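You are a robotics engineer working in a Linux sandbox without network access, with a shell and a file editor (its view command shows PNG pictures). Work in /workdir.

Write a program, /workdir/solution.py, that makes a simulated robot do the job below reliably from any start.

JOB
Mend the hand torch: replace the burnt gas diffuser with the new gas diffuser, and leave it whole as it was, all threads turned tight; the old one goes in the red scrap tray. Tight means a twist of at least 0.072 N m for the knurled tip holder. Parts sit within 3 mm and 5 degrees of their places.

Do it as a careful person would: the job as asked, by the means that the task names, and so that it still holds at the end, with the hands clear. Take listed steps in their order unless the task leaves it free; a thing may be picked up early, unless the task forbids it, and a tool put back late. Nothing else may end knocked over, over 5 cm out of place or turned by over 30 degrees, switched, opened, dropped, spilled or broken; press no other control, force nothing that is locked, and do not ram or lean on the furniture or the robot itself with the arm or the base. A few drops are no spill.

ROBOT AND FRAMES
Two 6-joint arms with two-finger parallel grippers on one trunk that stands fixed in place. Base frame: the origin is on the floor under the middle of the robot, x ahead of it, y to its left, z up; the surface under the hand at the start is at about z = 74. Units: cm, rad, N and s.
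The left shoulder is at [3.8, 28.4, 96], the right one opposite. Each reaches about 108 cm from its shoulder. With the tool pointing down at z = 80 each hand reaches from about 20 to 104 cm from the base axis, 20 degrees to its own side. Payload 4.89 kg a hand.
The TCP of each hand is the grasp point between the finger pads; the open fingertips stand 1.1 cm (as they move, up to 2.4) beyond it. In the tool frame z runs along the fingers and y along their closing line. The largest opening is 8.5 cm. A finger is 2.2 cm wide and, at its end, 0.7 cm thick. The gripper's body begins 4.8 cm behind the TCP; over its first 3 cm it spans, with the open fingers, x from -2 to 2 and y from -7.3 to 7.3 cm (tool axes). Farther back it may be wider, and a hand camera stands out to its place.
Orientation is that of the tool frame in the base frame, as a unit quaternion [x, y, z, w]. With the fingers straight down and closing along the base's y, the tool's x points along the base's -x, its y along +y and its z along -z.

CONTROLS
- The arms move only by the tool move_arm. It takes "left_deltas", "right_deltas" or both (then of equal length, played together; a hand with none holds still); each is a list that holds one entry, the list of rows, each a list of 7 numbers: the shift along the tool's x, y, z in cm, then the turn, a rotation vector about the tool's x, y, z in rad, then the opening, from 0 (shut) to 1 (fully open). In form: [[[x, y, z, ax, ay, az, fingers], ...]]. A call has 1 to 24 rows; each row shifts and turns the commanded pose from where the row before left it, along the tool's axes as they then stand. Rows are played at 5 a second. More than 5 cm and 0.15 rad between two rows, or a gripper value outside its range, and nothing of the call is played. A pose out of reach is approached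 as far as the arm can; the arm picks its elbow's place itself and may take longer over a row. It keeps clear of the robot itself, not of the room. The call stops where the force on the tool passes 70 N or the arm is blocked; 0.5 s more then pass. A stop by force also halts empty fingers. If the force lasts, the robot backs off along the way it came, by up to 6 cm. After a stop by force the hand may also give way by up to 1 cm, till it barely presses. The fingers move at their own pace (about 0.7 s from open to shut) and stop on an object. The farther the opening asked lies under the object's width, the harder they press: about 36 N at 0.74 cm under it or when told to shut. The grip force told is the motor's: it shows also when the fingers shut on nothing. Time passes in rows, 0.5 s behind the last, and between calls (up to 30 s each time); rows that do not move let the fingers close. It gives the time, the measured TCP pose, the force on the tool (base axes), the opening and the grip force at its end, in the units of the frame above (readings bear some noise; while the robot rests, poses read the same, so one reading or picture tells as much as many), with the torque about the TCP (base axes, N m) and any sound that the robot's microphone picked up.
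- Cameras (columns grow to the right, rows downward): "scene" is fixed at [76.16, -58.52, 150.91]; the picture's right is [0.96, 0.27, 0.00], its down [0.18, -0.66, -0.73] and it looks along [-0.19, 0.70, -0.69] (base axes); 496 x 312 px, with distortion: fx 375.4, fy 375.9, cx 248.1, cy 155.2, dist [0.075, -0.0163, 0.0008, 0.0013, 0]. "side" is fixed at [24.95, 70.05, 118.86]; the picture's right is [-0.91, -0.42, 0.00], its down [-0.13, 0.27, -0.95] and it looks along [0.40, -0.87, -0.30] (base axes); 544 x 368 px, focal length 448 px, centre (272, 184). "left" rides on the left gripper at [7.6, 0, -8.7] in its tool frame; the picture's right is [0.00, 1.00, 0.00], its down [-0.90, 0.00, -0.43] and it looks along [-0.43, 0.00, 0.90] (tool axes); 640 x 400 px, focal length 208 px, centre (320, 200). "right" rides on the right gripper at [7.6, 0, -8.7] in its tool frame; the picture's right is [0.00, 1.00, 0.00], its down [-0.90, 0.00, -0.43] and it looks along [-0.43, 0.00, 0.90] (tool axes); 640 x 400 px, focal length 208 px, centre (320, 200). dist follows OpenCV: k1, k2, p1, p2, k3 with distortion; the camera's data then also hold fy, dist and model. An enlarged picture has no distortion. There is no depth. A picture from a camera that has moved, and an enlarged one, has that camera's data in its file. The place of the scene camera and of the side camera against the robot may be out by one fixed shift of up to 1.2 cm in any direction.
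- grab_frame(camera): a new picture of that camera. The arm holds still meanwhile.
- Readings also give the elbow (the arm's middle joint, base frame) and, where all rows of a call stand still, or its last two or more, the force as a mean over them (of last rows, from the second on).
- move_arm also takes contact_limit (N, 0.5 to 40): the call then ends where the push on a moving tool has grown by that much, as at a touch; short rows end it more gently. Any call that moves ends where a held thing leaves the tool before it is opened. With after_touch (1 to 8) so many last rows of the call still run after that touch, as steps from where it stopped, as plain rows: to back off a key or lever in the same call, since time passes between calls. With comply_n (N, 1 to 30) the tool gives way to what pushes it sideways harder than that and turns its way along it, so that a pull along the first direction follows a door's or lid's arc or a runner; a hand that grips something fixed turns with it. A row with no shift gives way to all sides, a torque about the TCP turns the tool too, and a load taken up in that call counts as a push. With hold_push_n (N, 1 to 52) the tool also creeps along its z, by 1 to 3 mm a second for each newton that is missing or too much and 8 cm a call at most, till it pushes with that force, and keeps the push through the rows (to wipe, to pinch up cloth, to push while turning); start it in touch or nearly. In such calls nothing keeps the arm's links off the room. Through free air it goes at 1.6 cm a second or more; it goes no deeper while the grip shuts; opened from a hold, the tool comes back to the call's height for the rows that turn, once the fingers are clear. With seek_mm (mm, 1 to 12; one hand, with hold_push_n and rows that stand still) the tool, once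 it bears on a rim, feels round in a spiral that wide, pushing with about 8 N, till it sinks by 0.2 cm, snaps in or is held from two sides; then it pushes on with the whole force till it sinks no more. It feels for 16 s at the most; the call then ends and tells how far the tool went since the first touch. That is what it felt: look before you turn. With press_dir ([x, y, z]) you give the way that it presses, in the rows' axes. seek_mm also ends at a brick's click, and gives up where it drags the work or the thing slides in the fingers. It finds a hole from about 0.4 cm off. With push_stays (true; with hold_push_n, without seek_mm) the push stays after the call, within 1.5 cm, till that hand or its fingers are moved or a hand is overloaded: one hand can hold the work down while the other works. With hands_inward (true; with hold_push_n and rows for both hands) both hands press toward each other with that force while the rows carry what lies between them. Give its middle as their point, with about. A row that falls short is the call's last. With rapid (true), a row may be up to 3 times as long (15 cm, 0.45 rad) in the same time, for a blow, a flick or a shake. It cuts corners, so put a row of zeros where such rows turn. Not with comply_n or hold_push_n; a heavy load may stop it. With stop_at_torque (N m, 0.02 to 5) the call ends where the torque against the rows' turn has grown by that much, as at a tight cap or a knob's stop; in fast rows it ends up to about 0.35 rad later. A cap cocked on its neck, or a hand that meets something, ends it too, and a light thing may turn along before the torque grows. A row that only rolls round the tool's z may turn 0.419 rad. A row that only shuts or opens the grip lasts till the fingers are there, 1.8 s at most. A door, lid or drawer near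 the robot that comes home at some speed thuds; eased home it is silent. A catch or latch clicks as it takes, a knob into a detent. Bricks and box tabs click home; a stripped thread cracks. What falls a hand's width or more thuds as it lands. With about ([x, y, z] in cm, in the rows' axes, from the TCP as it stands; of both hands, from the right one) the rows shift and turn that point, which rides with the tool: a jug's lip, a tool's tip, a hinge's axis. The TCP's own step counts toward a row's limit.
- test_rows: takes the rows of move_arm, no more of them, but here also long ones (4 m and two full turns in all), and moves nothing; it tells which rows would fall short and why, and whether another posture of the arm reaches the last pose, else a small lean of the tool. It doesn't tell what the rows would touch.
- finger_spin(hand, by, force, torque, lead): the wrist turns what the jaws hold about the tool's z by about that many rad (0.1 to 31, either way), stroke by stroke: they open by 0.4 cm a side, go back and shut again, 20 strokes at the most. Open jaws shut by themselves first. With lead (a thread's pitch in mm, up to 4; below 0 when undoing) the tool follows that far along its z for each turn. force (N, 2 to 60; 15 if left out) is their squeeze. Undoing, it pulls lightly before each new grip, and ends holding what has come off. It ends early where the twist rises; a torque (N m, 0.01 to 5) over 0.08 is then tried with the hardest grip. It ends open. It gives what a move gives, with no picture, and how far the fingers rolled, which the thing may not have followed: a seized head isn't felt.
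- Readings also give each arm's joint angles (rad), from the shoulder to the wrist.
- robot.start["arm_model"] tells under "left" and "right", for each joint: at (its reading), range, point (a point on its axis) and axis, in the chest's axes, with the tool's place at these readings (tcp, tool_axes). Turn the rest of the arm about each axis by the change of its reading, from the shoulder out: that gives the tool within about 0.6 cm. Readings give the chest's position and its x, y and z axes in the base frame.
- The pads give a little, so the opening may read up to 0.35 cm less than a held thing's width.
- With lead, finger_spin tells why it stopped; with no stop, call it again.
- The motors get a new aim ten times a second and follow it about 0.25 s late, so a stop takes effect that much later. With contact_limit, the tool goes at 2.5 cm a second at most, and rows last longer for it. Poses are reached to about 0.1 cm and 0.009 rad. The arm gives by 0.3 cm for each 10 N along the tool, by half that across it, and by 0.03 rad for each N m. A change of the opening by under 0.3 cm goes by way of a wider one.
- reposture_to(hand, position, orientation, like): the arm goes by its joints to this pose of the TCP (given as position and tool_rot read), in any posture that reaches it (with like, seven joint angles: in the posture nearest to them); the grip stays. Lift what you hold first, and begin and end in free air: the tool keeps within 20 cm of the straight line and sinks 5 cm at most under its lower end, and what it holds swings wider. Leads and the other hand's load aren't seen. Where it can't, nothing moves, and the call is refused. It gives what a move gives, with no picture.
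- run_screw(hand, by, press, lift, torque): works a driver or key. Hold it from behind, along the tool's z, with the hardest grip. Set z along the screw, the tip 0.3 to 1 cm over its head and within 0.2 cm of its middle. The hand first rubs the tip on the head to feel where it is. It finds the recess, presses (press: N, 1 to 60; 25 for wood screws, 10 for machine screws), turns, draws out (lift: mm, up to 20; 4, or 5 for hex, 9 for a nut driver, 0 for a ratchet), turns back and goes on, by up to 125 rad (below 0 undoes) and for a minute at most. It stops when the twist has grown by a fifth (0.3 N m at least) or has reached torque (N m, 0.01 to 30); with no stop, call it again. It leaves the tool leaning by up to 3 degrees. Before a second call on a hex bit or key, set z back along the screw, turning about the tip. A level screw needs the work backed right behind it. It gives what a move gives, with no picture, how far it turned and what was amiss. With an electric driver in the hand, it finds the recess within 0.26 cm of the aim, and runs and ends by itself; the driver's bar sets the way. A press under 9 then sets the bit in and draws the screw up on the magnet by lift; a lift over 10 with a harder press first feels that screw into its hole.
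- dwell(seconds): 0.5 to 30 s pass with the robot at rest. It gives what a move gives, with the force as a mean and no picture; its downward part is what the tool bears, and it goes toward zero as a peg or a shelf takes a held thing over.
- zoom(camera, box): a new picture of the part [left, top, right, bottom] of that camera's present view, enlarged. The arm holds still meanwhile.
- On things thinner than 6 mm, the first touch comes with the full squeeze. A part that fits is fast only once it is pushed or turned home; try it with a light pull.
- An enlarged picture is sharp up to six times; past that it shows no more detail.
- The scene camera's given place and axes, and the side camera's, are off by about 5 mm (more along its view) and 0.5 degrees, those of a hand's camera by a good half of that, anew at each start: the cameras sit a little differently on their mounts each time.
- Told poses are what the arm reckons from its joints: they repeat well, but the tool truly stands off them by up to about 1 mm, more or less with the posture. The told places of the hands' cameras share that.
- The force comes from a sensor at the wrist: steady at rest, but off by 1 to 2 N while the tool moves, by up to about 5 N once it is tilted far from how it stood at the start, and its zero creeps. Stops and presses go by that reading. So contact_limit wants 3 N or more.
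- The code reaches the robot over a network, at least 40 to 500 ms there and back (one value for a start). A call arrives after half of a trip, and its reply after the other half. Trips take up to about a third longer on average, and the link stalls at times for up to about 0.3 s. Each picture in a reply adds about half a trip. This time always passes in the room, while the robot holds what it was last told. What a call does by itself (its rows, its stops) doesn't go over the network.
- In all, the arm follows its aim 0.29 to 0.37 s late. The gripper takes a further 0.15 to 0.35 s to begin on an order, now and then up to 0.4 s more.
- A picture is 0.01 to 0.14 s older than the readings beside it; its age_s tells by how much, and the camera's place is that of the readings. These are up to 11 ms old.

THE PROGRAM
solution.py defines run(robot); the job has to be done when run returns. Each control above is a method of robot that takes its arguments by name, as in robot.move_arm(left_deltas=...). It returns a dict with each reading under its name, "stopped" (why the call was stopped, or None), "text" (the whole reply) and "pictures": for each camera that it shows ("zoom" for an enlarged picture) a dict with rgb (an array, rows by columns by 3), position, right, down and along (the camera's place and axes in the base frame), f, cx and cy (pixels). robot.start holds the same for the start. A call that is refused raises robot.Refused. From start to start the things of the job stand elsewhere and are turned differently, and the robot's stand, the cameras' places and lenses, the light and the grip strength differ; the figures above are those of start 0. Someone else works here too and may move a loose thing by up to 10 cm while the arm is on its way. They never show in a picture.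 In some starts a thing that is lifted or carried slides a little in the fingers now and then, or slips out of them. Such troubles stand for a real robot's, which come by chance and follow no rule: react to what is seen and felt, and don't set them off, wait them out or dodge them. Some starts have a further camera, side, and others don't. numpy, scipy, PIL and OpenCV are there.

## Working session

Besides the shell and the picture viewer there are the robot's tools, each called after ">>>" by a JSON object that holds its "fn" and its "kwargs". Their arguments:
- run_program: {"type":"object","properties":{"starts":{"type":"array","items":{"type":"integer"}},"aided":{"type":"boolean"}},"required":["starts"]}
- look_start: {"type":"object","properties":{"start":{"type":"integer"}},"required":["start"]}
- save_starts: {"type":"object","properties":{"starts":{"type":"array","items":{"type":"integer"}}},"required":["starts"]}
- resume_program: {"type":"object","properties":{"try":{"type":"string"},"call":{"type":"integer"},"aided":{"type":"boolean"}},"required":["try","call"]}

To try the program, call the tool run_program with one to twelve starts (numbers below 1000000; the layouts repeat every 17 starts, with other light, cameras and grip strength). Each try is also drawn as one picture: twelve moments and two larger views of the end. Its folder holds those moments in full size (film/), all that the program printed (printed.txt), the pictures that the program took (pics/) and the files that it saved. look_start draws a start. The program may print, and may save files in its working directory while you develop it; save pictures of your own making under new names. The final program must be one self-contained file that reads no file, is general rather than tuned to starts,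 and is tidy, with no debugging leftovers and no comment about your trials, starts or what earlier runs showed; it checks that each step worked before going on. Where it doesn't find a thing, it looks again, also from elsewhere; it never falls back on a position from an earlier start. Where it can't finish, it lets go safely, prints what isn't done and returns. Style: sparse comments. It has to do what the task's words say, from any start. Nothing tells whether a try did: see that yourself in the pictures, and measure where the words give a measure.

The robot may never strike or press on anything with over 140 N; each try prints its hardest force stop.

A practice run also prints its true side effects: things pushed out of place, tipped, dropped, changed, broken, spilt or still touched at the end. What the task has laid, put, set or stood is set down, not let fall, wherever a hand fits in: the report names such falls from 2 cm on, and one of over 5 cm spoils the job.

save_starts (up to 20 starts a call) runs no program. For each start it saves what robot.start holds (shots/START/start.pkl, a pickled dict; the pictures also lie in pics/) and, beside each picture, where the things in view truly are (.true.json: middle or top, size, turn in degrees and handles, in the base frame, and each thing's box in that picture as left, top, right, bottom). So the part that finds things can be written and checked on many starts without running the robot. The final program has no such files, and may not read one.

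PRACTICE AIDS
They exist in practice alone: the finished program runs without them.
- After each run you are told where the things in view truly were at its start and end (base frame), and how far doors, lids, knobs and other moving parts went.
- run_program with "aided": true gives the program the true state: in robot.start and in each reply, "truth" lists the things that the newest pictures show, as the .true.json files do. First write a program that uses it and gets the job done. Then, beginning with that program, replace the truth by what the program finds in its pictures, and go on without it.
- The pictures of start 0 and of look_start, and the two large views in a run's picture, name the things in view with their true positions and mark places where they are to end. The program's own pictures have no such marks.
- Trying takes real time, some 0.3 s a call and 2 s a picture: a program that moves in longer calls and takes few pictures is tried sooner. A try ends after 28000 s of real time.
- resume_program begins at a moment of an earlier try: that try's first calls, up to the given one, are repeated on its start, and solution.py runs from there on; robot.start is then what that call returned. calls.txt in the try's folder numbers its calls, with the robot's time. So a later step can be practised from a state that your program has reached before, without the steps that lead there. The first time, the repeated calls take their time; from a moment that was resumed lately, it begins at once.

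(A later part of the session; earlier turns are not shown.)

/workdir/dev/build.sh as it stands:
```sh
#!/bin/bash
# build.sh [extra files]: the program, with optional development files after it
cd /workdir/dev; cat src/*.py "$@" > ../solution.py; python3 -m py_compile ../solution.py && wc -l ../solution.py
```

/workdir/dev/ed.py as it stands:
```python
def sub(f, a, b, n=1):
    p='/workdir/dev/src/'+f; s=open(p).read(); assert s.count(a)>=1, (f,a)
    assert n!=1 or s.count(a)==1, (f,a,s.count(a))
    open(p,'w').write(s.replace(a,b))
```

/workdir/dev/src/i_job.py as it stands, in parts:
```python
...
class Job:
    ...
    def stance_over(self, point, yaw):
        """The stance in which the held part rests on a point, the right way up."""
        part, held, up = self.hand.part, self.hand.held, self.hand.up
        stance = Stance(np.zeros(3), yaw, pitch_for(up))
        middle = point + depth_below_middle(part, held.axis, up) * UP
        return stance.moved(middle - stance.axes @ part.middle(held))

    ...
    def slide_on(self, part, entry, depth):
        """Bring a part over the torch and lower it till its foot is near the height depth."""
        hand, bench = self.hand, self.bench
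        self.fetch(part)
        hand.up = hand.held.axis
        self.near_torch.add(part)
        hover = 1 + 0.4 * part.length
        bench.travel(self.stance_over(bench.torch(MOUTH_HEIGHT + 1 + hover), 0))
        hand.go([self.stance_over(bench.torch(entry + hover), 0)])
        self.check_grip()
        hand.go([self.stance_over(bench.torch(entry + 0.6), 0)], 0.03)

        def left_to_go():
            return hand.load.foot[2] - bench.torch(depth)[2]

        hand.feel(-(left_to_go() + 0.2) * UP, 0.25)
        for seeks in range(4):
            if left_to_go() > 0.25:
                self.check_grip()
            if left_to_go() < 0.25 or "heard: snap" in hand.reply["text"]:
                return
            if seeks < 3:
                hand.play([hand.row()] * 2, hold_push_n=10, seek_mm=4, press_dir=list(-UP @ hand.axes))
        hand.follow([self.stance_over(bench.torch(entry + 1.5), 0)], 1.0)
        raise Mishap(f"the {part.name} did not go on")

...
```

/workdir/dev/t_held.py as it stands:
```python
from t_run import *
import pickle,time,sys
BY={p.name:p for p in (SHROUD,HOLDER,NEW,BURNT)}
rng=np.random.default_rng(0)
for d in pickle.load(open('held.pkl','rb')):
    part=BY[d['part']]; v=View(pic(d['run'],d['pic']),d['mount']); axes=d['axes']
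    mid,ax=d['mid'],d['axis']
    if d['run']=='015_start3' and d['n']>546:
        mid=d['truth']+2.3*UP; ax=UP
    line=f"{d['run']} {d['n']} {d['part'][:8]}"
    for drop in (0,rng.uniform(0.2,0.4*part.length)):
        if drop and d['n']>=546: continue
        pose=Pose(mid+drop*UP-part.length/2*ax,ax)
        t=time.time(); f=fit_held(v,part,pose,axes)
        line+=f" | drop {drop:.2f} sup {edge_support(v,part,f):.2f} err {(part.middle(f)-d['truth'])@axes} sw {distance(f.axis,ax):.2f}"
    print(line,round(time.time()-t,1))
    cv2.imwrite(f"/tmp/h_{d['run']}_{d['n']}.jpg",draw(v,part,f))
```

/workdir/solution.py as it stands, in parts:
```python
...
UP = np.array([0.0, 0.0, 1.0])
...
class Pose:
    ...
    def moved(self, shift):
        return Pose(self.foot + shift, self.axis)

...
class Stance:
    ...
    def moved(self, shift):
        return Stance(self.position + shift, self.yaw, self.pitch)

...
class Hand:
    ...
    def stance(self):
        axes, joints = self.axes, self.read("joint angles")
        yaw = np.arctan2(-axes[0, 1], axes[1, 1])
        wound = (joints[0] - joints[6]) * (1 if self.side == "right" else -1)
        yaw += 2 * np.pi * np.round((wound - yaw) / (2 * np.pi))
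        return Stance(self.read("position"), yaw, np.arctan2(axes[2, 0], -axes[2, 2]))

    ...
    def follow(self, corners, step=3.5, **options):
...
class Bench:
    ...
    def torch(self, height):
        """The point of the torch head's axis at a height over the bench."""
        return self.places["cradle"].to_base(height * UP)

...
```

```bash
cd /workdir/dev; python3 - <<'EOF'
from ed import sub
sub('i_job.py','''        hand.follow([self.stance_over(bench.torch(entry + 1.5), 0)], 1.0)
        raise''','''        hand.follow([hand.stance.moved((entry + 1.5 - depth - left_to_go()) * UP)], 1.0)
        raise''')
EOF
python3 t_held.py | awk 'NR%4==0' | cut -c1-170; ./build.sh debug.py; cp ../solution.py v16_debug.py
```

```text
014_start1 160 burnt ga | drop 0.00 sup 0.76 err [ 0.07  0.07 -0.  ] sw 0.00 | drop 0.21 sup 0.82 err [-0.05  0.07  0.21] sw 0.01 0.6
014_start3 44 gas shro | drop 0.00 sup 0.75 err [ 0.03 -0.07  0.04] sw 0.00 | drop 2.39 sup 0.84 err [ 0.02 -0.08  0.03] sw 0.01 2.3
015_start0 111 new gas  | drop 0.00 sup 0.73 err [ 0.09 -0.08 -0.1 ] sw 0.00 | drop 0.20 sup 0.80 err [-0.04 -0.08  0.12] sw 0.00 0.6
015_start3 99 tip hold | drop 0.00 sup 0.75 err [ 0.05 -0.14 -0.03] sw 0.00 | drop 0.46 sup 0.76 err [ 0.01 -0.14  0.03] sw 0.00 1.0
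015_start3 176 new gas  | drop 0.00 sup 0.69 err [ 0.03 -0.12  0.08] sw 0.00 | drop 0.45 sup 0.73 err [ 0.01 -0.11  0.12] sw 0.02 0.6
015_start3 263 tip hold | drop 0.00 sup 0.80 err [ 0.01 -0.09 -0.03] sw 0.00 | drop 1.15 sup 0.82 err [ 0.   -0.09 -0.02] sw 0.01 1.2
015_start3 395 tip hold | drop 0.00 sup 0.75 err [ 0.06 -0.05  0.02] sw 0.00 | drop 1.64 sup 0.76 err [ 0.04 -0.05  0.05] sw 0.00 1.1
015_start3 505 tip hold | drop 0.00 sup 0.82 err [ 0.02 -0.11  0.04] sw 0.00 | drop 0.77 sup 0.84 err [-0.06 -0.11  0.15] sw 0.01 1.4
015_start3 584 gas shro | drop 0.00 sup 0.76 err [-0.06 -0.15  0.03] sw 0.01 1.7
015_start7 67 tip hold | drop 0.00 sup 0.85 err [-0.01 -0.03  0.17] sw 0.02 | drop 0.73 sup 0.85 err [-0.01 -0.03  0.16] sw 0.02 1.2
015_start7 180 gas shro | drop 0.00 sup 0.59 err [ 0.11 -0.05 -0.01] sw 0.00 | drop 1.21 sup 0.69 err [-0.   -0.05  0.07] sw 0.00 2.3
1600 ../solution.py
```

>>> {"fn": "run_program", "kwargs": {"starts": [2,4,13,15,20,26], "aided": true}}

```text
start 2: the program ran to its end; ended at 570 s after 205 calls; force stops 0; side effects: none; picture: runs/016_start2/film.png
truly, at the start (base frame, cm): new gas diffuser middle [65.0, -10.9, 75.0], turned -100.0 degrees; gas shroud middle [70.5, -5.0, 89.2], turned -90.0 degrees; red scrap tray top [58.7, 7.0, 74.4], turned -90.0 degrees; scrap tray middle [58.7, 7.0, 75.2], turned -90.0 degrees
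truly, at the end (base frame, cm): new gas diffuser middle [70.5, -5.0, 87.8], turned -113.0 degrees; gas shroud middle [70.5, -5.0, 89.2], turned -48.0 degrees; burnt gas diffuser middle [58.5, 6.9, 75.4], turned -104.0 degrees; red scrap tray top [58.7, 7.0, 74.4], turned -90.0 degrees
0.04 -0.02] o 1.64 stopped in row 5 (right hand): touch [] {}
[376 #146]  release ('tip holder', array([70.39, -5.01, 89.36]), array([0., 0., 1.])) F [-1.   0.1  0.4]
[389 #157]  grip tip holder True 1.64 28.5 at [70.37 -5.03 91.92] -0.0 -0.0 held [-0.03 -0.    2.63]
[451 #158]      finger_spin {'hand': 'right', 'force': 20, 'by': 31, 'lead': 1.25, 'torque': 0.11} p [70.44 -4.99 91.62] F [-0.5 -0.1 -0.2] M [ 0.   -0.1  -0.01] o 2.52  [] {'fingers rolled': 17.977, 'strokes': 7}
[496 #159]      finger_spin {'hand': 'right', 'force': 20, 'by': 31, 'lead': 1.25, 'torque': 0.11} p [70.41 -5.02 91.58] F [-0.7  0.   0.1] M [ 0.   -0.12 -0.01] o 2.48 the twist at the wrist rose to the torque asked for [] {'fingers rolled': 7.243, 'strokes': 5}
[496 #159]  release None F [-0.7  0.   0.1]
[505 #166]   confirm tip holder [70.37 -4.96 88.81] [np.float64(0.77), np.float64(0.76)]
[505 #166]   confirm tip holder [70.37 -4.96 88.82] [np.float64(0.75), np.float64(0.77)]
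[505 #166]   confirm tip holder [70.37 -4.96 89.44] [np.float64(0.33), np.float64(0.44)]
[505 #166] STEP fit_shroud
[508 #168]   identify gas shroud [ 73.98 -20.05  73.99] 0.88 [ 73.99 -20.01  77.99] [-0.    0.01  1.  ]
[511 #170]  triangulate gas shroud 0.87 [ 73.97 -19.99  77.98] [0. 0. 1.] truth (array([ 74.1, -20. ,  78. ]), 0)
[511 #170] located gas shroud [ 73.97 -19.99  77.98] [0. 0. 1.]
[521 #175]  grip gas shroud True 2.72 33.1 at [ 73.89 -19.97  79.04] -0.01 0.0 held [-0.09  0.01  5.06]
Trouble: the gas shroud slipped out of the fingers.
[548 #190]  grip gas shroud True 2.72 33.5 at [70.45 -4.99 90.38] 0.0 0.0 held [ 0.02 -0.02  5.19]
[550 #191]      move_arm {'hold_push_n': 20} p [70.42 -5.02 90.23] F [-4.4 -4.  19.9] M [-0.22  0.11 -0.03] o 2.72  ['heard: snap'] {}
[550 #191]  release ('gas shroud', array([70.39, -5.03, 85.04]), array([-0.,  0.,  1.])) F [-4.4 -4.  19.9]
[559 #198]   confirm gas shroud [70.4  -4.98 85.2 ] [np.float64(0.81), np.float64(0.84)]
[559 #198]   confirm gas shroud [70.39 -4.98 85.48] [np.float64(0.54), np.float64(0.55)]
[559 #198]   confirm gas shroud [70.4  -4.98 85.71] [np.float64(0.49), np.float64(0.5)]
[559 #198] STEP scrap
[563 #202]   identify burnt gas diffuser [58.35  7.   74.39] 0.91 [58.34  7.   75.38] [-0.  0.  1.]
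[566 #204]  triangulate burnt gas diffuser 0.9 [58.35  6.99 75.35] [0. 0. 1.] truth (array([58.5,  6.9, 75.4]), 0)
[566 #204] located burnt gas diffuser [58.35  6.99 75.35] [0. 0. 1.]
The torch is mended.
[566 #204] STEP <lambda>
[570 #205] cpu 34

start 4: the program ran to its end; ended at 588 s after 204 calls; force stops 0; side effects: none; picture: runs/016_start4/film.png
truly, at the start (base frame, cm): new gas diffuser middle [57.5, -6.1, 75.0], turned -170.0 degrees; gas shroud middle [60.5, 0.0, 89.2], turned -90.0 degrees; red scrap tray top [41.5, -12.7, 74.4], turned 91.0 degrees
truly, at the end (base frame, cm): new gas diffuser middle [60.5, -0.1, 87.8], turned -96.0 degrees; gas shroud middle [60.5, 0.0, 89.2], turned -136.0 degrees; burnt gas diffuser middle [41.3, -12.5, 75.4], turned -90.0 degrees; red scrap tray top [41.5, -12.7, 74.4], turned 91.0 degrees; scrap tray middle [41.5, -12.7, 75.2], turned 91.0 degrees
he twist at the wrist rose to the torque asked for [] {'fingers rolled': 7.173, 'strokes': 5}
[514 #162]  release None F [-0.1 -0.3  0.2]
[523 #169]   confirm tip holder [60.52  0.   88.75] [np.float64(0.76), np.float64(0.74)]
[523 #169]   confirm tip holder [60.53  0.   88.77] [np.float64(0.67), np.float64(0.78)]
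[523 #169]   confirm tip holder [60.55 -0.01 89.2 ] [np.float64(0.38), np.float64(0.48)]
[523 #169] STEP fit_shroud
[527 #171]   identify gas shroud [ 62.   -16.04  73.97] 0.89 [ 62.01 -15.94  77.96] [-0. -0.  1.]
[530 #173]  triangulate gas shroud 0.89 [ 62.   -15.94  77.95] [-0. -0.  1.] truth (array([ 62., -16.,  78.]), 0)
[530 #173] located gas shroud [ 62.   -15.94  77.95] [0. 0. 1.]
[540 #178]  grip gas shroud True 2.72 34.0 at [ 62.01 -15.93  78.99] 0.78 0.0 held [0.01 0.01 5.04]
[547 #182]  held gas shroud 0.78 prior 0.33 truth (array([ 60.4,   0.1, 101.2]), 0) seen [ 60.47   0.06 101.14] shift [ 0.04  0.09 -0.  ] axis [ 0. -0. -1.] was [ 0. -0. -1.]
[559 #187]      move_arm {'contact_limit': 5.0} p [60.55  0.04 93.8 ] F [0.1 0.2 0.5] M [-0.01  0.01  0.  ] o 2.72 stopped in row 22 (right hand): touch [] {}
[559 #188]  held gas shroud 0.75 prior 0.3 truth (array([60.5,  0.1, 92.8]), 0) seen [60.46  0.15 92.76] shift [ 0.03  0.11 -0.  ] axis [ 0. -0. -1.] was [ 0. -0. -1.]
[567 #189]      move_arm {'hold_push_n': 10, 'seek_mm': 4} p [60.57 -0.12 90.2 ] F [0.6 0.3 1.3] M [-0.09  0.05  0.03] o 2.72 stopped in row 2 (right hand): it sank and bears again, or is held from two sides ['heard: snap'] {'the right tool went since the first touch': [0.03, -0.17, -3.59]}
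[569 #190]      move_arm {'hold_push_n': 20} p [60.57 -0.12 90.18] F [-3.1 -2.2 18.8] M [-0.12  0.19  0.1 ] o 2.72  [] {}
[569 #190]  release ('gas shroud', array([60.5 , -0.11, 85.14]), array([-0., -0.,  1.])) F [-3.1 -2.2 18.8]
[577 #197]   confirm gas shroud [60.51 -0.01 85.19] [np.float64(0.87), np.float64(0.71)]
[577 #197]   confirm gas shroud [60.5  -0.01 85.39] [np.float64(0.57), np.float64(0.54)]
[577 #197]   confirm gas shroud [60.5  -0.01 85.61] [np.float64(0.48), np.float64(0.47)]
[577 #197] STEP scrap
[582 #201]   identify burnt gas diffuser [ 41.32 -12.47  74.37] 0.92 [ 41.33 -12.46  75.37] [-0.01 -0.    1.  ]
[585 #203]  triangulate burnt gas diffuser 0.91 [ 41.3  -12.46  75.44] [-0.   -0.01  1.  ] truth (array([ 41.3, -12.5,  75.4]), 0)
[585 #203] located burnt gas diffuser [ 41.3  -12.46  75.44] [0. 0. 1.]
The torch is mended.
[585 #203] STEP <lambda>
[588 #204] cpu 39

start 13: the program ran to its end; ended at 624 s after 199 calls; force stops 0; side effects: none; picture: runs/016_start13/film.png
truly, at the start (base frame, cm): new gas diffuser middle [54.0, -11.5, 75.8], turned 93.0 degrees; gas shroud middle [65.5, -5.0, 89.2], turned -90.0 degrees; red scrap tray top [53.7, 7.0, 74.4], turned -90.0 degrees; scrap tray middle [53.7, 7.0, 75.2], turned -90.0 degrees; leaflet middle [85.1, -17.8, 87.3], turned -97.0 degrees
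truly, at the end (base frame, cm): new gas diffuser middle [65.5, -5.1, 87.8], turned 138.0 degrees; gas shroud middle [65.5, -5.0, 89.2], turned -136.0 degrees; burnt gas diffuser middle [53.6, 7.0, 75.4], turned -89.0 degrees; red scrap tray top [53.7, 7.0, 74.4], turned -90.0 degrees
d in row 5 (right hand): touch [] {}
[419 #147]  release ('tip holder', array([65.44, -5.03, 89.28]), array([-0.  ,  0.01,  1.  ])) F [ 1.  -0.3  0.8]
[430 #155]  grip tip holder True 1.63 24.6 at [65.52 -5.01 91.92] 0.0 -0.0 held [ 0.02 -0.    2.65]
[495 #156]      finger_spin {'hand': 'right', 'force': 20, 'by': 31, 'lead': 1.25, 'torque': 0.11} p [65.46 -4.98 91.59] F [0.7 0.3 0.4] M [-0.04  0.07  0.01] o 2.48  [] {'fingers rolled': 17.977, 'strokes': 7}
[542 #157]      finger_spin {'hand': 'right', 'force': 20, 'by': 31, 'lead': 1.25, 'torque': 0.11} p [65.48 -4.98 91.45] F [1.  0.  0.1] M [0.01 0.13 0.  ] o 2.43 the twist at the wrist rose to the torque asked for [] {'fingers rolled': 7.051, 'strokes': 5}
[542 #157]  release None F [1.  0.  0.1]
[552 #164]   confirm tip holder [65.51 -4.96 88.75] [np.float64(0.78), np.float64(0.78)]
[552 #164]   confirm tip holder [65.51 -4.96 88.77] [np.float64(0.77), np.float64(0.79)]
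[552 #164]   confirm tip holder [65.5  -4.96 89.21] [np.float64(0.47), np.float64(0.5)]
[552 #164] STEP fit_shroud
[556 #166]   identify gas shroud [ 66.05 -17.99  73.97] 0.88 [ 66.1  -17.96  77.95] [-0.  0.  1.]
[560 #168]  triangulate gas shroud 0.84 [ 66.12 -17.96  77.91] [-0.  0.  1.] truth (array([ 66.1, -18. ,  78. ]), 0)
[560 #168] located gas shroud [ 66.12 -17.96  77.91] [0. 0. 1.]
[573 #174]  grip gas shroud True 2.72 29.6 at [ 66.14 -17.92  78.96] 0.79 0.0 held [ 0.03 -0.01  5.05]
[581 #178]  held gas shroud 0.72 prior 0.36 truth (array([ 65.4,  -5.1, 101.3]), 0) seen [ 65.48  -4.98 101.2 ] shift [ 0.03  0.08 -0.  ] axis [ 0.  0. -1.] was [ 0.  0. -1.]
[600 #185]      move_arm {'hold_push_n': 20} p [65.61 -4.99 90.15] F [-5.3 -4.5 19.4] M [-0.15  0.22  0.1 ] o 2.72  ['heard: snap'] {}
[600 #185]  release ('gas shroud', array([65.54, -5.  , 85.1 ]), array([-0.,  0.,  1.])) F [-5.3 -4.5 19.4]
[610 #192]   confirm gas shroud [65.49 -4.98 85.2 ] [np.float64(0.83), np.float64(0.8)]
[610 #192]   confirm gas shroud [65.49 -4.98 85.47] [np.float64(0.57), np.float64(0.56)]
[610 #192]   confirm gas shroud [65.49 -4.98 85.64] [np.float64(0.52), np.float64(0.49)]
[610 #192] STEP scrap
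[616 #196]   identify burnt gas diffuser [53.62  7.06 74.37] 0.89 [53.62  7.07 75.34] [-0.01 -0.    1.  ]
[619 #198]  triangulate burnt gas diffuser 0.88 [53.61  7.07 75.36] [-0.  0.  1.] truth (array([53.6,  7. , 75.4]), 0)
[619 #198] located burnt gas diffuser [53.61  7.07 75.36] [0. 0. 1.]
The torch is mended.
[619 #198] STEP <lambda>
[624 #199] cpu 37

start 15: the program ran to its end; ended at 753 s after 263 calls; force stops 0; side effects: none; picture: runs/016_start15/film.png
truly, at the start (base frame, cm): new gas diffuser middle [48.3, -38.0, 75.0], turned 174.0 degrees; gas shroud middle [65.5, -10.0, 89.2], turned -90.0 degrees; red scrap tray top [53.7, 2.0, 74.4], turned -90.0 degrees; scrap tray middle [53.7, 2.0, 75.2], turned -90.0 degrees
truly, at the end (base frame, cm): new gas diffuser middle [65.5, -10.0, 87.8], turned 173.0 degrees; gas shroud middle [65.5, -10.0, 89.2], turned -90.0 degrees; burnt gas diffuser middle [53.6, 2.0, 75.4], turned -90.0 degrees; red scrap tray top [53.7, 2.0, 74.4], turned -90.0 degrees; scrap tray middle [53.7, 2.0, 75.2], turned -90.0 degrees
{}
[550 #211]  release ('tip holder', array([ 65.48, -10.03,  89.38]), array([-0.  ,  0.01,  1.  ])) F [0.3 0.  0.2]
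[563 #220]  grip tip holder True 1.56 23.9 at [ 65.56 -10.01  91.99] -0.0 0.0 held [ 0.1 -0.   2.6]
[627 #221]      finger_spin {'hand': 'right', 'force': 20, 'by': 31, 'lead': 1.25, 'torque': 0.11} p [ 65.53 -10.01  91.74] F [0.1 0.1 0.1] M [-0.02  0.01 -0.01] o 2.48  [] {'fingers rolled': 17.977, 'strokes': 7}
[674 #222]      finger_spin {'hand': 'right', 'force': 20, 'by': 31, 'lead': 1.25, 'torque': 0.11} p [ 65.51 -10.01  91.66] F [ 0.2  0.2 -0.1] M [-0.02  0.03  0.  ] o 2.4 the twist at the wrist rose to the torque asked for [] {'fingers rolled': 7.069, 'strokes': 5}
[674 #222]  release None F [ 0.2  0.2 -0.1]
[684 #229]   confirm tip holder [ 65.46 -10.04  88.89] [np.float64(0.8), np.float64(0.77)]
[684 #229]   confirm tip holder [ 65.47 -10.04  88.89] [np.float64(0.8), np.float64(0.77)]
[684 #229]   confirm tip holder [ 65.46 -10.04  89.45] [np.float64(0.39), np.float64(0.43)]
[684 #229] STEP fit_shroud
[688 #231]   identify gas shroud [ 70.07 -25.96  74.09] 0.86 [ 70.11 -26.01  78.07] [-0.  0.  1.]
[692 #233]  triangulate gas shroud 0.85 [ 70.11 -26.01  78.04] [-0. -0.  1.] truth (array([ 70.1, -26. ,  78. ]), 0)
[692 #233] located gas shroud [ 70.11 -26.01  78.04] [0. 0. 1.]
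[702 #238]  grip gas shroud True 2.76 27.4 at [ 70.16 -26.02  79.06] -0.0 0.0 held [ 0.05 -0.01  5.02]
[710 #242]  held gas shroud 0.89 prior 0.37 truth (array([ 65.5, -10.1, 101.2]), 0) seen [ 65.5  -10.11 101.28] shift [-0.05 -0.06  0.  ] axis [ 0.  0. -1.] was [ 0.  0. -1.]
[729 #249]      move_arm {'hold_push_n': 20} p [ 65.54 -10.02  89.97] F [-0.9  0.5 14.8] M [0.01 0.   0.  ] o 2.76  ['heard: snap'] {}
[729 #249]  release ('gas shroud', array([ 65.57, -10.03,  84.95]), array([-0.01,  0.  ,  1.  ])) F [-0.9  0.5 14.8]
[740 #256]   confirm gas shroud [ 65.46 -10.04  85.29] [np.float64(0.86), np.float64(0.8)]
[740 #256]   confirm gas shroud [ 65.45 -10.03  85.57] [np.float64(0.52), np.float64(0.51)]
[740 #256]   confirm gas shroud [ 65.45 -10.03  85.78] [np.float64(0.46), np.float64(0.47)]
[740 #256] STEP scrap
[746 #260]   identify burnt gas diffuser [53.57  1.97 74.49] 0.88 [53.55  1.96 75.46] [-0. -0.  1.]
[749 #262]  triangulate burnt gas diffuser 0.87 [53.57  1.96 75.43] [-0.  0.  1.] truth (array([53.6,  2. , 75.4]), 0)
[749 #262] located burnt gas diffuser [53.57  1.96 75.43] [0. 0. 1.]
The torch is mended.
[749 #262] STEP <lambda>
[753 #263] cpu 48

start 20: the program ran to its end; ended at 629 s after 227 calls; force stops 0; side effects: none; picture: runs/016_start20/film.png
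truly, at the start (base frame, cm): new gas diffuser middle [71.6, -10.8, 74.9], turned -179.0 degrees; gas shroud middle [70.5, -5.0, 89.2], turned -90.0 degrees; red scrap tray top [58.7, 7.0, 74.4], turned -90.0 degrees
truly, at the end (base frame, cm): new gas diffuser middle [70.5, -5.1, 87.8], turned 90.0 degrees; gas shroud middle [70.5, -5.0, 89.2], turned -45.0 degrees; burnt gas diffuser middle [58.4, 7.0, 75.4], turned -90.0 degrees; red scrap tray top [58.7, 7.0, 74.4], turned -90.0 degrees
n row 5 (right hand): touch [] {}
[435 #174]  release ('tip holder', array([70.48, -5.02, 89.35]), array([-0.  ,  0.01,  1.  ])) F [0.6 0.4 0.6]
[445 #183]  grip tip holder True 1.61 23.0 at [70.47 -5.03 91.95] 0.01 0.0 held [-0.06  0.    2.67]
[510 #184]      finger_spin {'hand': 'right', 'force': 20, 'by': 31, 'lead': 1.25, 'torque': 0.11} p [70.54 -4.97 91.63] F [0.7 0.2 0. ] M [-0.03  0.1  -0.01] o 2.48  [] {'fingers rolled': 17.977, 'strokes': 7}
[556 #185]      finger_spin {'hand': 'right', 'force': 20, 'by': 31, 'lead': 1.25, 'torque': 0.11} p [70.5  -5.02 91.63] F [ 0.3  0.7 -0.8] M [-0.11  0.06 -0.02] o 2.44 the twist at the wrist rose to the torque asked for [] {'fingers rolled': 7.086, 'strokes': 5}
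[556 #185]  release None F [ 0.3  0.7 -0.8]
[565 #192]   confirm tip holder [70.53 -5.03 88.77] [np.float64(0.79), np.float64(0.8)]
[565 #192]   confirm tip holder [70.53 -5.03 88.77] [np.float64(0.78), np.float64(0.8)]
[565 #192]   confirm tip holder [70.53 -5.03 89.18] [np.float64(0.4), np.float64(0.46)]
[565 #192] STEP fit_shroud
[569 #194]   identify gas shroud [ 72.01 -22.01  73.98] 0.86 [ 72.01 -22.06  78.  ] [-0. -0.  1.]
[572 #196]  triangulate gas shroud 0.85 [ 72.01 -22.07  78.  ] [-0. -0.  1.] truth (array([ 72., -22.,  78.]), 0)
[572 #196] located gas shroud [ 72.01 -22.07  78.  ] [0. 0. 1.]
[583 #201]  grip gas shroud True 2.71 21.2 at [ 72.01 -22.05  79.12] -0.79 -0.0 held [ 0.   -0.01  5.12]
[590 #205]  held gas shroud 0.87 prior 0.49 truth (array([ 70.5,  -5.1, 101.2]), 0) seen [ 70.59  -5.13 101.07] shift [-0.04 -0.03  0.1 ] axis [ 0.  0. -1.] was [-0.  0. -1.]
[607 #212]      move_arm {'hold_push_n': 20} p [70.55 -5.03 89.88] F [ 0.9  0.9 13.7] M [-0.11  0.16 -0.07] o 2.71  ['heard: snap'] {}
[607 #212]  release ('gas shroud', array([70.63, -5.01, 84.65]), array([-0.01, -0.  ,  1.  ])) F [ 0.9  0.9 13.7]
[616 #219]   confirm gas shroud [70.52 -5.02 85.17] [np.float64(0.8), np.float64(0.75)]
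[616 #219]   confirm gas shroud [70.51 -5.01 85.34] [np.float64(0.53), np.float64(0.55)]
[616 #219]   confirm gas shroud [70.52 -5.01 85.64] [np.float64(0.44), np.float64(0.45)]
[616 #219] STEP scrap
[621 #223]   identify burnt gas diffuser [58.41  7.   74.38] 0.89 [58.44  6.98 75.36] [-0. -0.  1.]
[623 #225]  triangulate burnt gas diffuser 0.87 [58.44  6.98 75.39] [-0.  0.  1.] truth (array([58.4,  7. , 75.4]), 0)
[623 #225] located burnt gas diffuser [58.44  6.98 75.39] [0. 0. 1.]
The torch is mended.
[623 #225] STEP <lambda>
[628 #227] cpu 46

start 26: the program ran to its end; ended at 784 s after 291 calls; force stops 0; side effects: none; picture: runs/016_start26/film.png
truly, at the start (base frame, cm): new gas diffuser middle [48.1, -23.1, 75.0], turned 2.0 degrees; gas shroud middle [60.5, 0.0, 89.2], turned -90.0 degrees; red scrap tray top [48.7, 12.0, 74.4], turned -90.0 degrees
truly, at the end (base frame, cm): new gas diffuser middle [60.5, 0.0, 87.8], turned -43.0 degrees; gas shroud middle [60.5, 0.0, 89.2], turned 93.0 degrees; burnt gas diffuser middle [48.6, 12.0, 75.4], turned -90.0 degrees; red scrap tray top [48.7, 12.0, 74.4], turned -90.0 degrees; leaflet middle [79.1, -16.7, 87.3], turned -94.0 degrees
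s shroud', array([ 62.11, -14.  ,  75.44]), array([-0.03, -1.  , -0.01])) F [-0.2 -0.5  2. ]
[644 #222]   identify gas shroud [ 61.99 -18.    74.07] 0.39 [ 62.04 -18.02  75.42] [-0.08 -1.    0.02]
[647 #224]  triangulate gas shroud 0.69 [ 61.93 -18.02  75.48] [-0.03 -1.    0.01] truth (array([ 61.9, -18. ,  75.4]), 90)
[647 #224] located gas shroud [ 61.93 -18.02  75.48] [-0.03 -1.    0.01]
[668 #233]  grip gas shroud True 2.74 30.4 at [ 61.85 -19.41  76.74] 1.54 -0.62 held [-3.66 -0.    4.16]
[670 #235]   look {'cradle': (60.5, 0.0, 90), 'tray': (48.8, 12.0, 271), 'peg plate': (50.0, -8.8, 90), 'leaflet': (70.0, -16.2, -4)}
[670 #235]  lower at [ 62.   -20.    74.07] 2.4
Trouble: the gas shroud slipped out of the fingers.
[706 #250]  grip gas shroud False 1.96 2.0 at [60.47  0.01 90.55] 0.0 -0.01 held 
[711 #254]   look {'cradle': (60.5, 0.0, 90), 'tray': (48.8, 12.0, 271), 'peg plate': (50.0, -8.8, 90), 'leaflet': (70.0, -16.2, -4)}
[711 #255]   identify gas shroud [ 60.75 -20.    74.07] 0.87 [ 60.91 -20.07  77.98] [-0. -0.  1.]
[717 #257]   identify gas shroud [ 60.91 -20.07  74.07] 0.85 [ 60.88 -20.16  78.01] [-0.   -0.01  1.  ]
[720 #259]  triangulate gas shroud 0.84 [ 60.89 -20.16  78.05] [-0. -0.  1.] truth (array([ 60.9, -20.2,  78. ]), 0)
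[720 #259] located gas shroud [ 60.89 -20.16  78.05] [0. 0. 1.]
[734 #266]  grip gas shroud True 2.77 30.1 at [ 60.99 -20.15  79.06] -0.01 0.0 held [ 0.08 -0.01  5.01]
[741 #270]  held gas shroud 0.66 prior 0.56 truth (array([ 60.5,   0.1, 101.2]), 0) seen [ 60.5    0.04 101.2 ] shift [0.03 0.02 0.  ] axis [ 0.  0. -1.] was [ 0.  0. -1.]
[760 #277]      move_arm {'hold_push_n': 20} p [60.61 -0.04 90.28] F [-1.5 -3.5 19.7] M [-0.06  0.05 -0.02] o 2.77  ['heard: snap'] {}
[760 #277]  release ('gas shroud', array([60.46, -0.05, 85.27]), array([0., 0., 1.])) F [-1.5 -3.5 19.7]
[770 #284]   confirm gas shroud [60.48  0.02 85.28] [np.float64(0.83), np.float64(0.75)]
[770 #284]   confirm gas shroud [60.49  0.03 85.55] [np.float64(0.55), np.float64(0.5)]
[770 #284]   confirm gas shroud [60.49  0.03 85.71] [np.float64(0.45), np.float64(0.46)]
[770 #284] STEP scrap
[776 #288]   identify burnt gas diffuser [48.62 12.09 74.47] 0.88 [48.64 12.11 75.45] [-0.01 -0.    1.  ]
[779 #290]  triangulate burnt gas diffuser 0.79 [48.66 12.1  75.45] [-0.01 -0.    1.  ] truth (array([48.6, 12. , 75.4]), 0)
[779 #290] located burnt gas diffuser [48.66 12.1  75.45] [0. 0. 1.]
The torch is mended.
[779 #290] STEP <lambda>
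[784 #291] cpu 49
```

```bash
cd /workdir; for s in 2 4 13 15 20 26; do echo "== $s"; grep -B2 -A1 "Trouble" runs/016_start$s/printed.txt | cut -c1-220; done; echo; grep -v "look\|place\|confirm" runs/016_start15/printed.txt | cut -c1-230 | sed -n 1,60p
```

```text
== 2
[511 #170] located gas shroud [ 73.97 -19.99  77.98] [0. 0. 1.]
[521 #175]  grip gas shroud True 2.72 33.1 at [ 73.89 -19.97  79.04] -0.01 0.0 held [-0.09  0.01  5.06]
Trouble: the gas shroud slipped out of the fingers.
[548 #190]  grip gas shroud True 2.72 33.5 at [70.45 -4.99 90.38] 0.0 0.0 held [ 0.02 -0.02  5.19]
== 4
== 13
== 15
[400 #136]  grip tip holder True 1.63 24.3 at [ 64.   -20.13  76.68] -0.79 -0.0 held [-0.01 -0.01  2.63]
[406 #138]      move_arm {} p [ 65.32  -9.96 102.08] F [-0.8  0.1  0.7] M [ 0.   -0.08 -0.02] o 0.84 stopped in row 16 (right hand): the held thing left the tool ['heard: thud'] {}
Trouble: the tip holder slipped out of the fingers.
[423 #147]  grip tip holder False 0.84 0.1 at [ 65.48 -10.05  91.92] -0.0 0.0 held 
== 20
== 26
[568 #181]  grip gas shroud True 2.74 30.0 at [ 61.92 -11.91  79.05] 0.79 -0.0 held [-0.04  0.02  5.02]
[573 #183]      move_arm {} p [ 61.82 -10.35 103.5 ] F [0.4 1.5 1.3] M [-0.18  0.08 -0.01] o 2.26 stopped in row 10 (right hand): the held thing left the tool ['heard: thud'] {}
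Trouble: the gas shroud slipped out of the fingers.
[595 #196]  grip gas shroud False 1.96 0.7 at [60.51  0.01 90.47] -0.0 -0.0 held 
--
[670 #235]   look {'cradle': (60.5, 0.0, 90), 'tray': (48.8, 12.0, 271), 'peg plate': (50.0, -8.8, 90), 'leaflet': (70.0, -16.2, -4)}
[670 #235]  lower at [ 62.   -20.    74.07] 2.4
Trouble: the gas shroud slipped out of the fingers.
[706 #250]  grip gas shroud False 1.96 2.0 at [60.47  0.01 90.55] 0.0 -0.01 held 

[0 #0] STEP prepare
[45 #24] mount 8 [ 65.46 -10.04  93.29] [-0.12  0.2  -0.13] [-1.71 -2.63  0.97] 0.007
[45 #24] STEP <lambda>
[54 #27]   identify new gas diffuser [ 48.5  -38.    74.09] 0.6 [ 48.21 -38.07  75.08] [0. 0. 1.]
[59 #29]   identify new gas diffuser [ 48.21 -38.07  74.09] 0.91 [ 48.19 -38.09  75.09] [-0.  0.  1.]
[62 #31]  triangulate new gas diffuser 0.9 [ 48.2  -38.1   75.07] [-0. -0.  1.] truth (array([ 48.3, -38. ,  75. ]), 0)
[62 #31] located new gas diffuser [ 48.2  -38.1   75.07] [0. 0. 1.]
[62 #31] STEP <lambda>
[86 #42]  grip gas shroud True 2.76 33.3 at [ 65.48 -10.    90.57] 0.0 0.01 held [-0.01 -0.01  5.28]
[88 #43]      move_arm {'contact_limit': 30} p [ 65.5  -10.    91.71] F [-0.2  0.  -0.8] M [-0.02 -0.04  0.  ] o 2.76  ['heard: pop'] {}
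[90 #45]  lower at [ 70.   -26.    74.09] 0.0
[97 #47]  held gas shroud 0.83 prior 0.73 truth (array([ 70. , -26.1,  82.8]), 0) seen [ 69.98 -26.11  82.9 ] shift [ 0.01 -0.02 -0.  ] axis [ 0.01  0.   -1.  ] was [ 0.01  0.   -1.  ]
[104 #49]      move_arm {'contact_limit': 5.0} p [ 70.08 -25.96  79.39] F [0.2 0.1 0.5] M [ 0.01 -0.03  0.  ] o 2.76 stopped in row 7 (right hand): touch [] {}
[104 #49]  release ('gas shroud', array([ 70.11, -25.97,  74.11]), array([-0.01,  0.  ,  1.  ])) F [0.2 0.1 0.5]
[108 #51] STEP <lambda>
[124 #59]  grip tip holder True 1.63 26.1 at [ 65.49 -10.03  91.5 ] 0.01 0.0 held [ 0.02 -0.01  2.61]
[191 #60]      finger_spin {'hand': 'right', 'force': 20, 'by': -31, 'lead': -1.25} p [65.51 -9.99 91.85] F [ 0.2 -0.4 -0.3] M [ 0.07  0.01 -0.01] o 2.52  [] {'fingers rolled': -15.533, 'strokes': 6}
[252 #61]      finger_spin {'hand': 'right', 'force': 20, 'by': -31, 'lead': -1.25} p [ 65.55 -10.02  92.63] F [-0.5  0.  -1. ] M [ 0.01 -0.09 -0.02] o 1.63 it has come off its thread and is still held [] {'fingers rolled': -12.56
[253 #62]  grip tip holder True 1.63 33.7 at [ 65.55 -10.02  92.62] 2.97 0.01 held [0.02 0.   2.6 ]
[258 #65]  lower at [ 64.   -20.    74.09] -0.8
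[270 #68]  held tip holder 0.77 prior 0.51 truth (array([ 64. , -20. ,  79.3]), 1) seen [ 63.91 -19.95  79.56] shift [ 0.04 -0.09  0.  ] axis [ 0. -0. -1.] was [ 0. -0. -1.]
[275 #70]      move_arm {'contact_limit': 5.0} p [ 64.04 -20.07  76.85] F [-0.1  0.  -0.1] M [ 0.03 -0.06 -0.02] o 1.63 stopped in row 7 (right hand): touch [] {}
[275 #70]  release ('tip holder', array([ 63.99, -20.02,  74.25]), array([0., 0., 1.])) F [-0.1  0.  -0.1]
[279 #72] STEP scrap
[297 #80]  grip burnt gas diffuser True 1.96 33.7 at [ 65.46 -10.07  89.6 ] -0.01 -0.0 held [ 0.   -0.    2.71]
[305 #84]  lower at [53.55  2.   74.49] 0.0
[308 #86]  held burnt gas diffuser 0.74 prior 0.59 truth (array([53.6,  2. , 78. ]), 0) seen [53.6   1.95 78.12] shift [ 0.01 -0.05 -0.  ] axis [-0.  0. -1.] was [-0.  0. -1.]
[313 #88]      move_arm {'contact_limit': 5.0} p [53.57  1.99 77.17] F [-0.2  0.3  0.8] M [-0.04 -0.05 -0.01] o 1.96 stopped in row 7 (right hand): touch [] {}
[313 #88]  release ('burnt gas diffuser', array([53.56,  1.99, 74.46]), array([-0.,  0.,  1.])) F [-0.2  0.3  0.8]
[321 #94]   identify burnt gas diffuser [53.56  1.99 74.49] 0.9 [53.56  1.97 75.47] [-0. -0.  1.]
[324 #96]  triangulate burnt gas diffuser 0.89 [53.57  1.97 75.43] [-0.  0.  1.] truth (array([53.6,  2. , 75.4]), 0)
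[324 #96] located burnt gas diffuser [53.57  1.97 75.43] [0. 0. 1.]
[324 #96] STEP fit_diffuser
[328 #98]   identify new gas diffuser [ 48.2  -38.1   74.09] 0.9 [ 48.23 -38.07  75.08] [0. 0. 1.]
[332 #100]  triangulate new gas diffuser 0.92 [ 48.23 -38.08  75.06] [0. 0. 1.] truth (array([ 48.3, -38. ,  75. ]), 0)
[332 #100] located new gas diffuser [ 48.23 -38.08  75.06] [0. 0. 1.]
[347 #108]  grip new gas diffuser True 1.92 33.4 at [ 48.23 -38.16  76.68] 0.01 -0.01 held [ 0.01 -0.    2.62]
[356 #112]  held new gas diffuser 0.68 prior 0.52 truth (array([ 65.4, -10.1,  92.6]), 0) seen [ 65.39 -10.13  92.64] shift [ 0.02 -0.07  0.  ] axis [-0.01  0.   -1.  ] was [-0.01  0.   -1.  ]
[367 #117]      move_arm {'contact_limit': 5.0} p [ 65.47 -10.03  89.48] F [-0.8  0.2  0.5] M [-0.03 -0.07 -0.02] o 1.92 stopped in row 15 (right hand): touch [] {}
[367 #117]  release ('new gas diffuser', array([ 65.47, -10.03,  86.86]), array([-0., -0.,  1.])) F [-0.8  0.2  0.5]
[377 #124] STEP fit_holder
[381 #126]   identify tip holder [ 63.99 -20.02  74.09] 0.78 [ 64.   -20.14  76.21] [-0. -0.  1.]
[384 #128]  triangulate tip holder 0.72 [ 64.02 -20.12  76.14] [-0.  0.  1.] truth (array([ 64.1, -20.1,  76.1]), 0)
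[384 #128] located tip holder [ 64.02 -20.12  76.14] [0. 0. 1.]
[400 #136]  grip tip holder True 1.63 24.3 at [ 64.   -20.13  76.68] -0.79 -0.0 held [-0.01 -0.01  2.63]
[406 #138]      move_arm {} p [ 65.32  -9.96 102.08] F [-0.8  0.1  0.7] M [ 0.   -0.08 -0.02] o 0.84 stopped in row 16 (right hand): the held thing left the tool ['heard: thud'] {}
Trouble: the tip holder slipped out of the fingers.
[423 #147]  grip tip holder False 0.84 0.1 at [ 65.48 -10.05  91.92] -0.0 0.0 held 
[428 #152]   identify tip holder [ 66.75 -25.25  74.09] 0.76 [ 66.16 -26.14  74.91] [-0.55 -0.81 -0.18]
[433 #154]   identify tip holder [ 66.16 -26.14  74.09] 0.74 [ 66.19 -26.16  74.93] [-0.55 -0.81 -0.2 ]
[436 #156]  triangulate tip holder 0.71 [ 66.26 -26.22  74.75] [-0.55 -0.81 -0.19] truth (array([ 66.3, -26.2,  74.7]), 101)
[436 #156] located tip holder [ 66.26 -26.22  74.75] [-0.55 -0.81 -0.19]
[451 #162]  grip tip holder True 0.79 33.6 at [ 65.52 -27.23  76.67] 0.98 0.0 held [-3.3  -0.01  1.51]
[453 #164]  lower at [ 64.   -36.    74.09] 0.0
[459 #166]  held tip holder 0.55 prior 0.51 truth (array([ 64. , -36. ,  78.3]), 90) seen [ 63.98 -36.03  78.3 ] shift [-0.02  0.01 -0.  ] axis [0.98 0.01 0.2 ] was [0.98 0.01 0.2 ]
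[466 #168]      move_arm {'contact_limit': 5.0} p [ 63.18 -35.97  76.95] F [ 0.  -0.2  0.9] M [ 0.03 -0.02  0.  ] o 0.79 stopped in row 7 (right hand): touch [] {}
[466 #168]  release ('tip holder', array([ 66.15, -36.  ,  74.83]), array([-1.  ,  0.01, -0.  ])) F [ 0.  -0.2  0.9]
[470 #172]   identify tip holder [ 64.06 -35.98  74.09] 0.71 [ 64.01 -36.03  74.9 ] [-1.    0.01  0.03]
[474 #174]  triangulate tip holder 0.77 [ 64.03 -36.02  74.85] [-1.   -0.   -0.01] truth (array([ 64.1, -36. ,  74.8]), 90)
[474 #174] located tip holder [ 64.03 -36.02  74.85] [-1.   -0.   -0.01]
```

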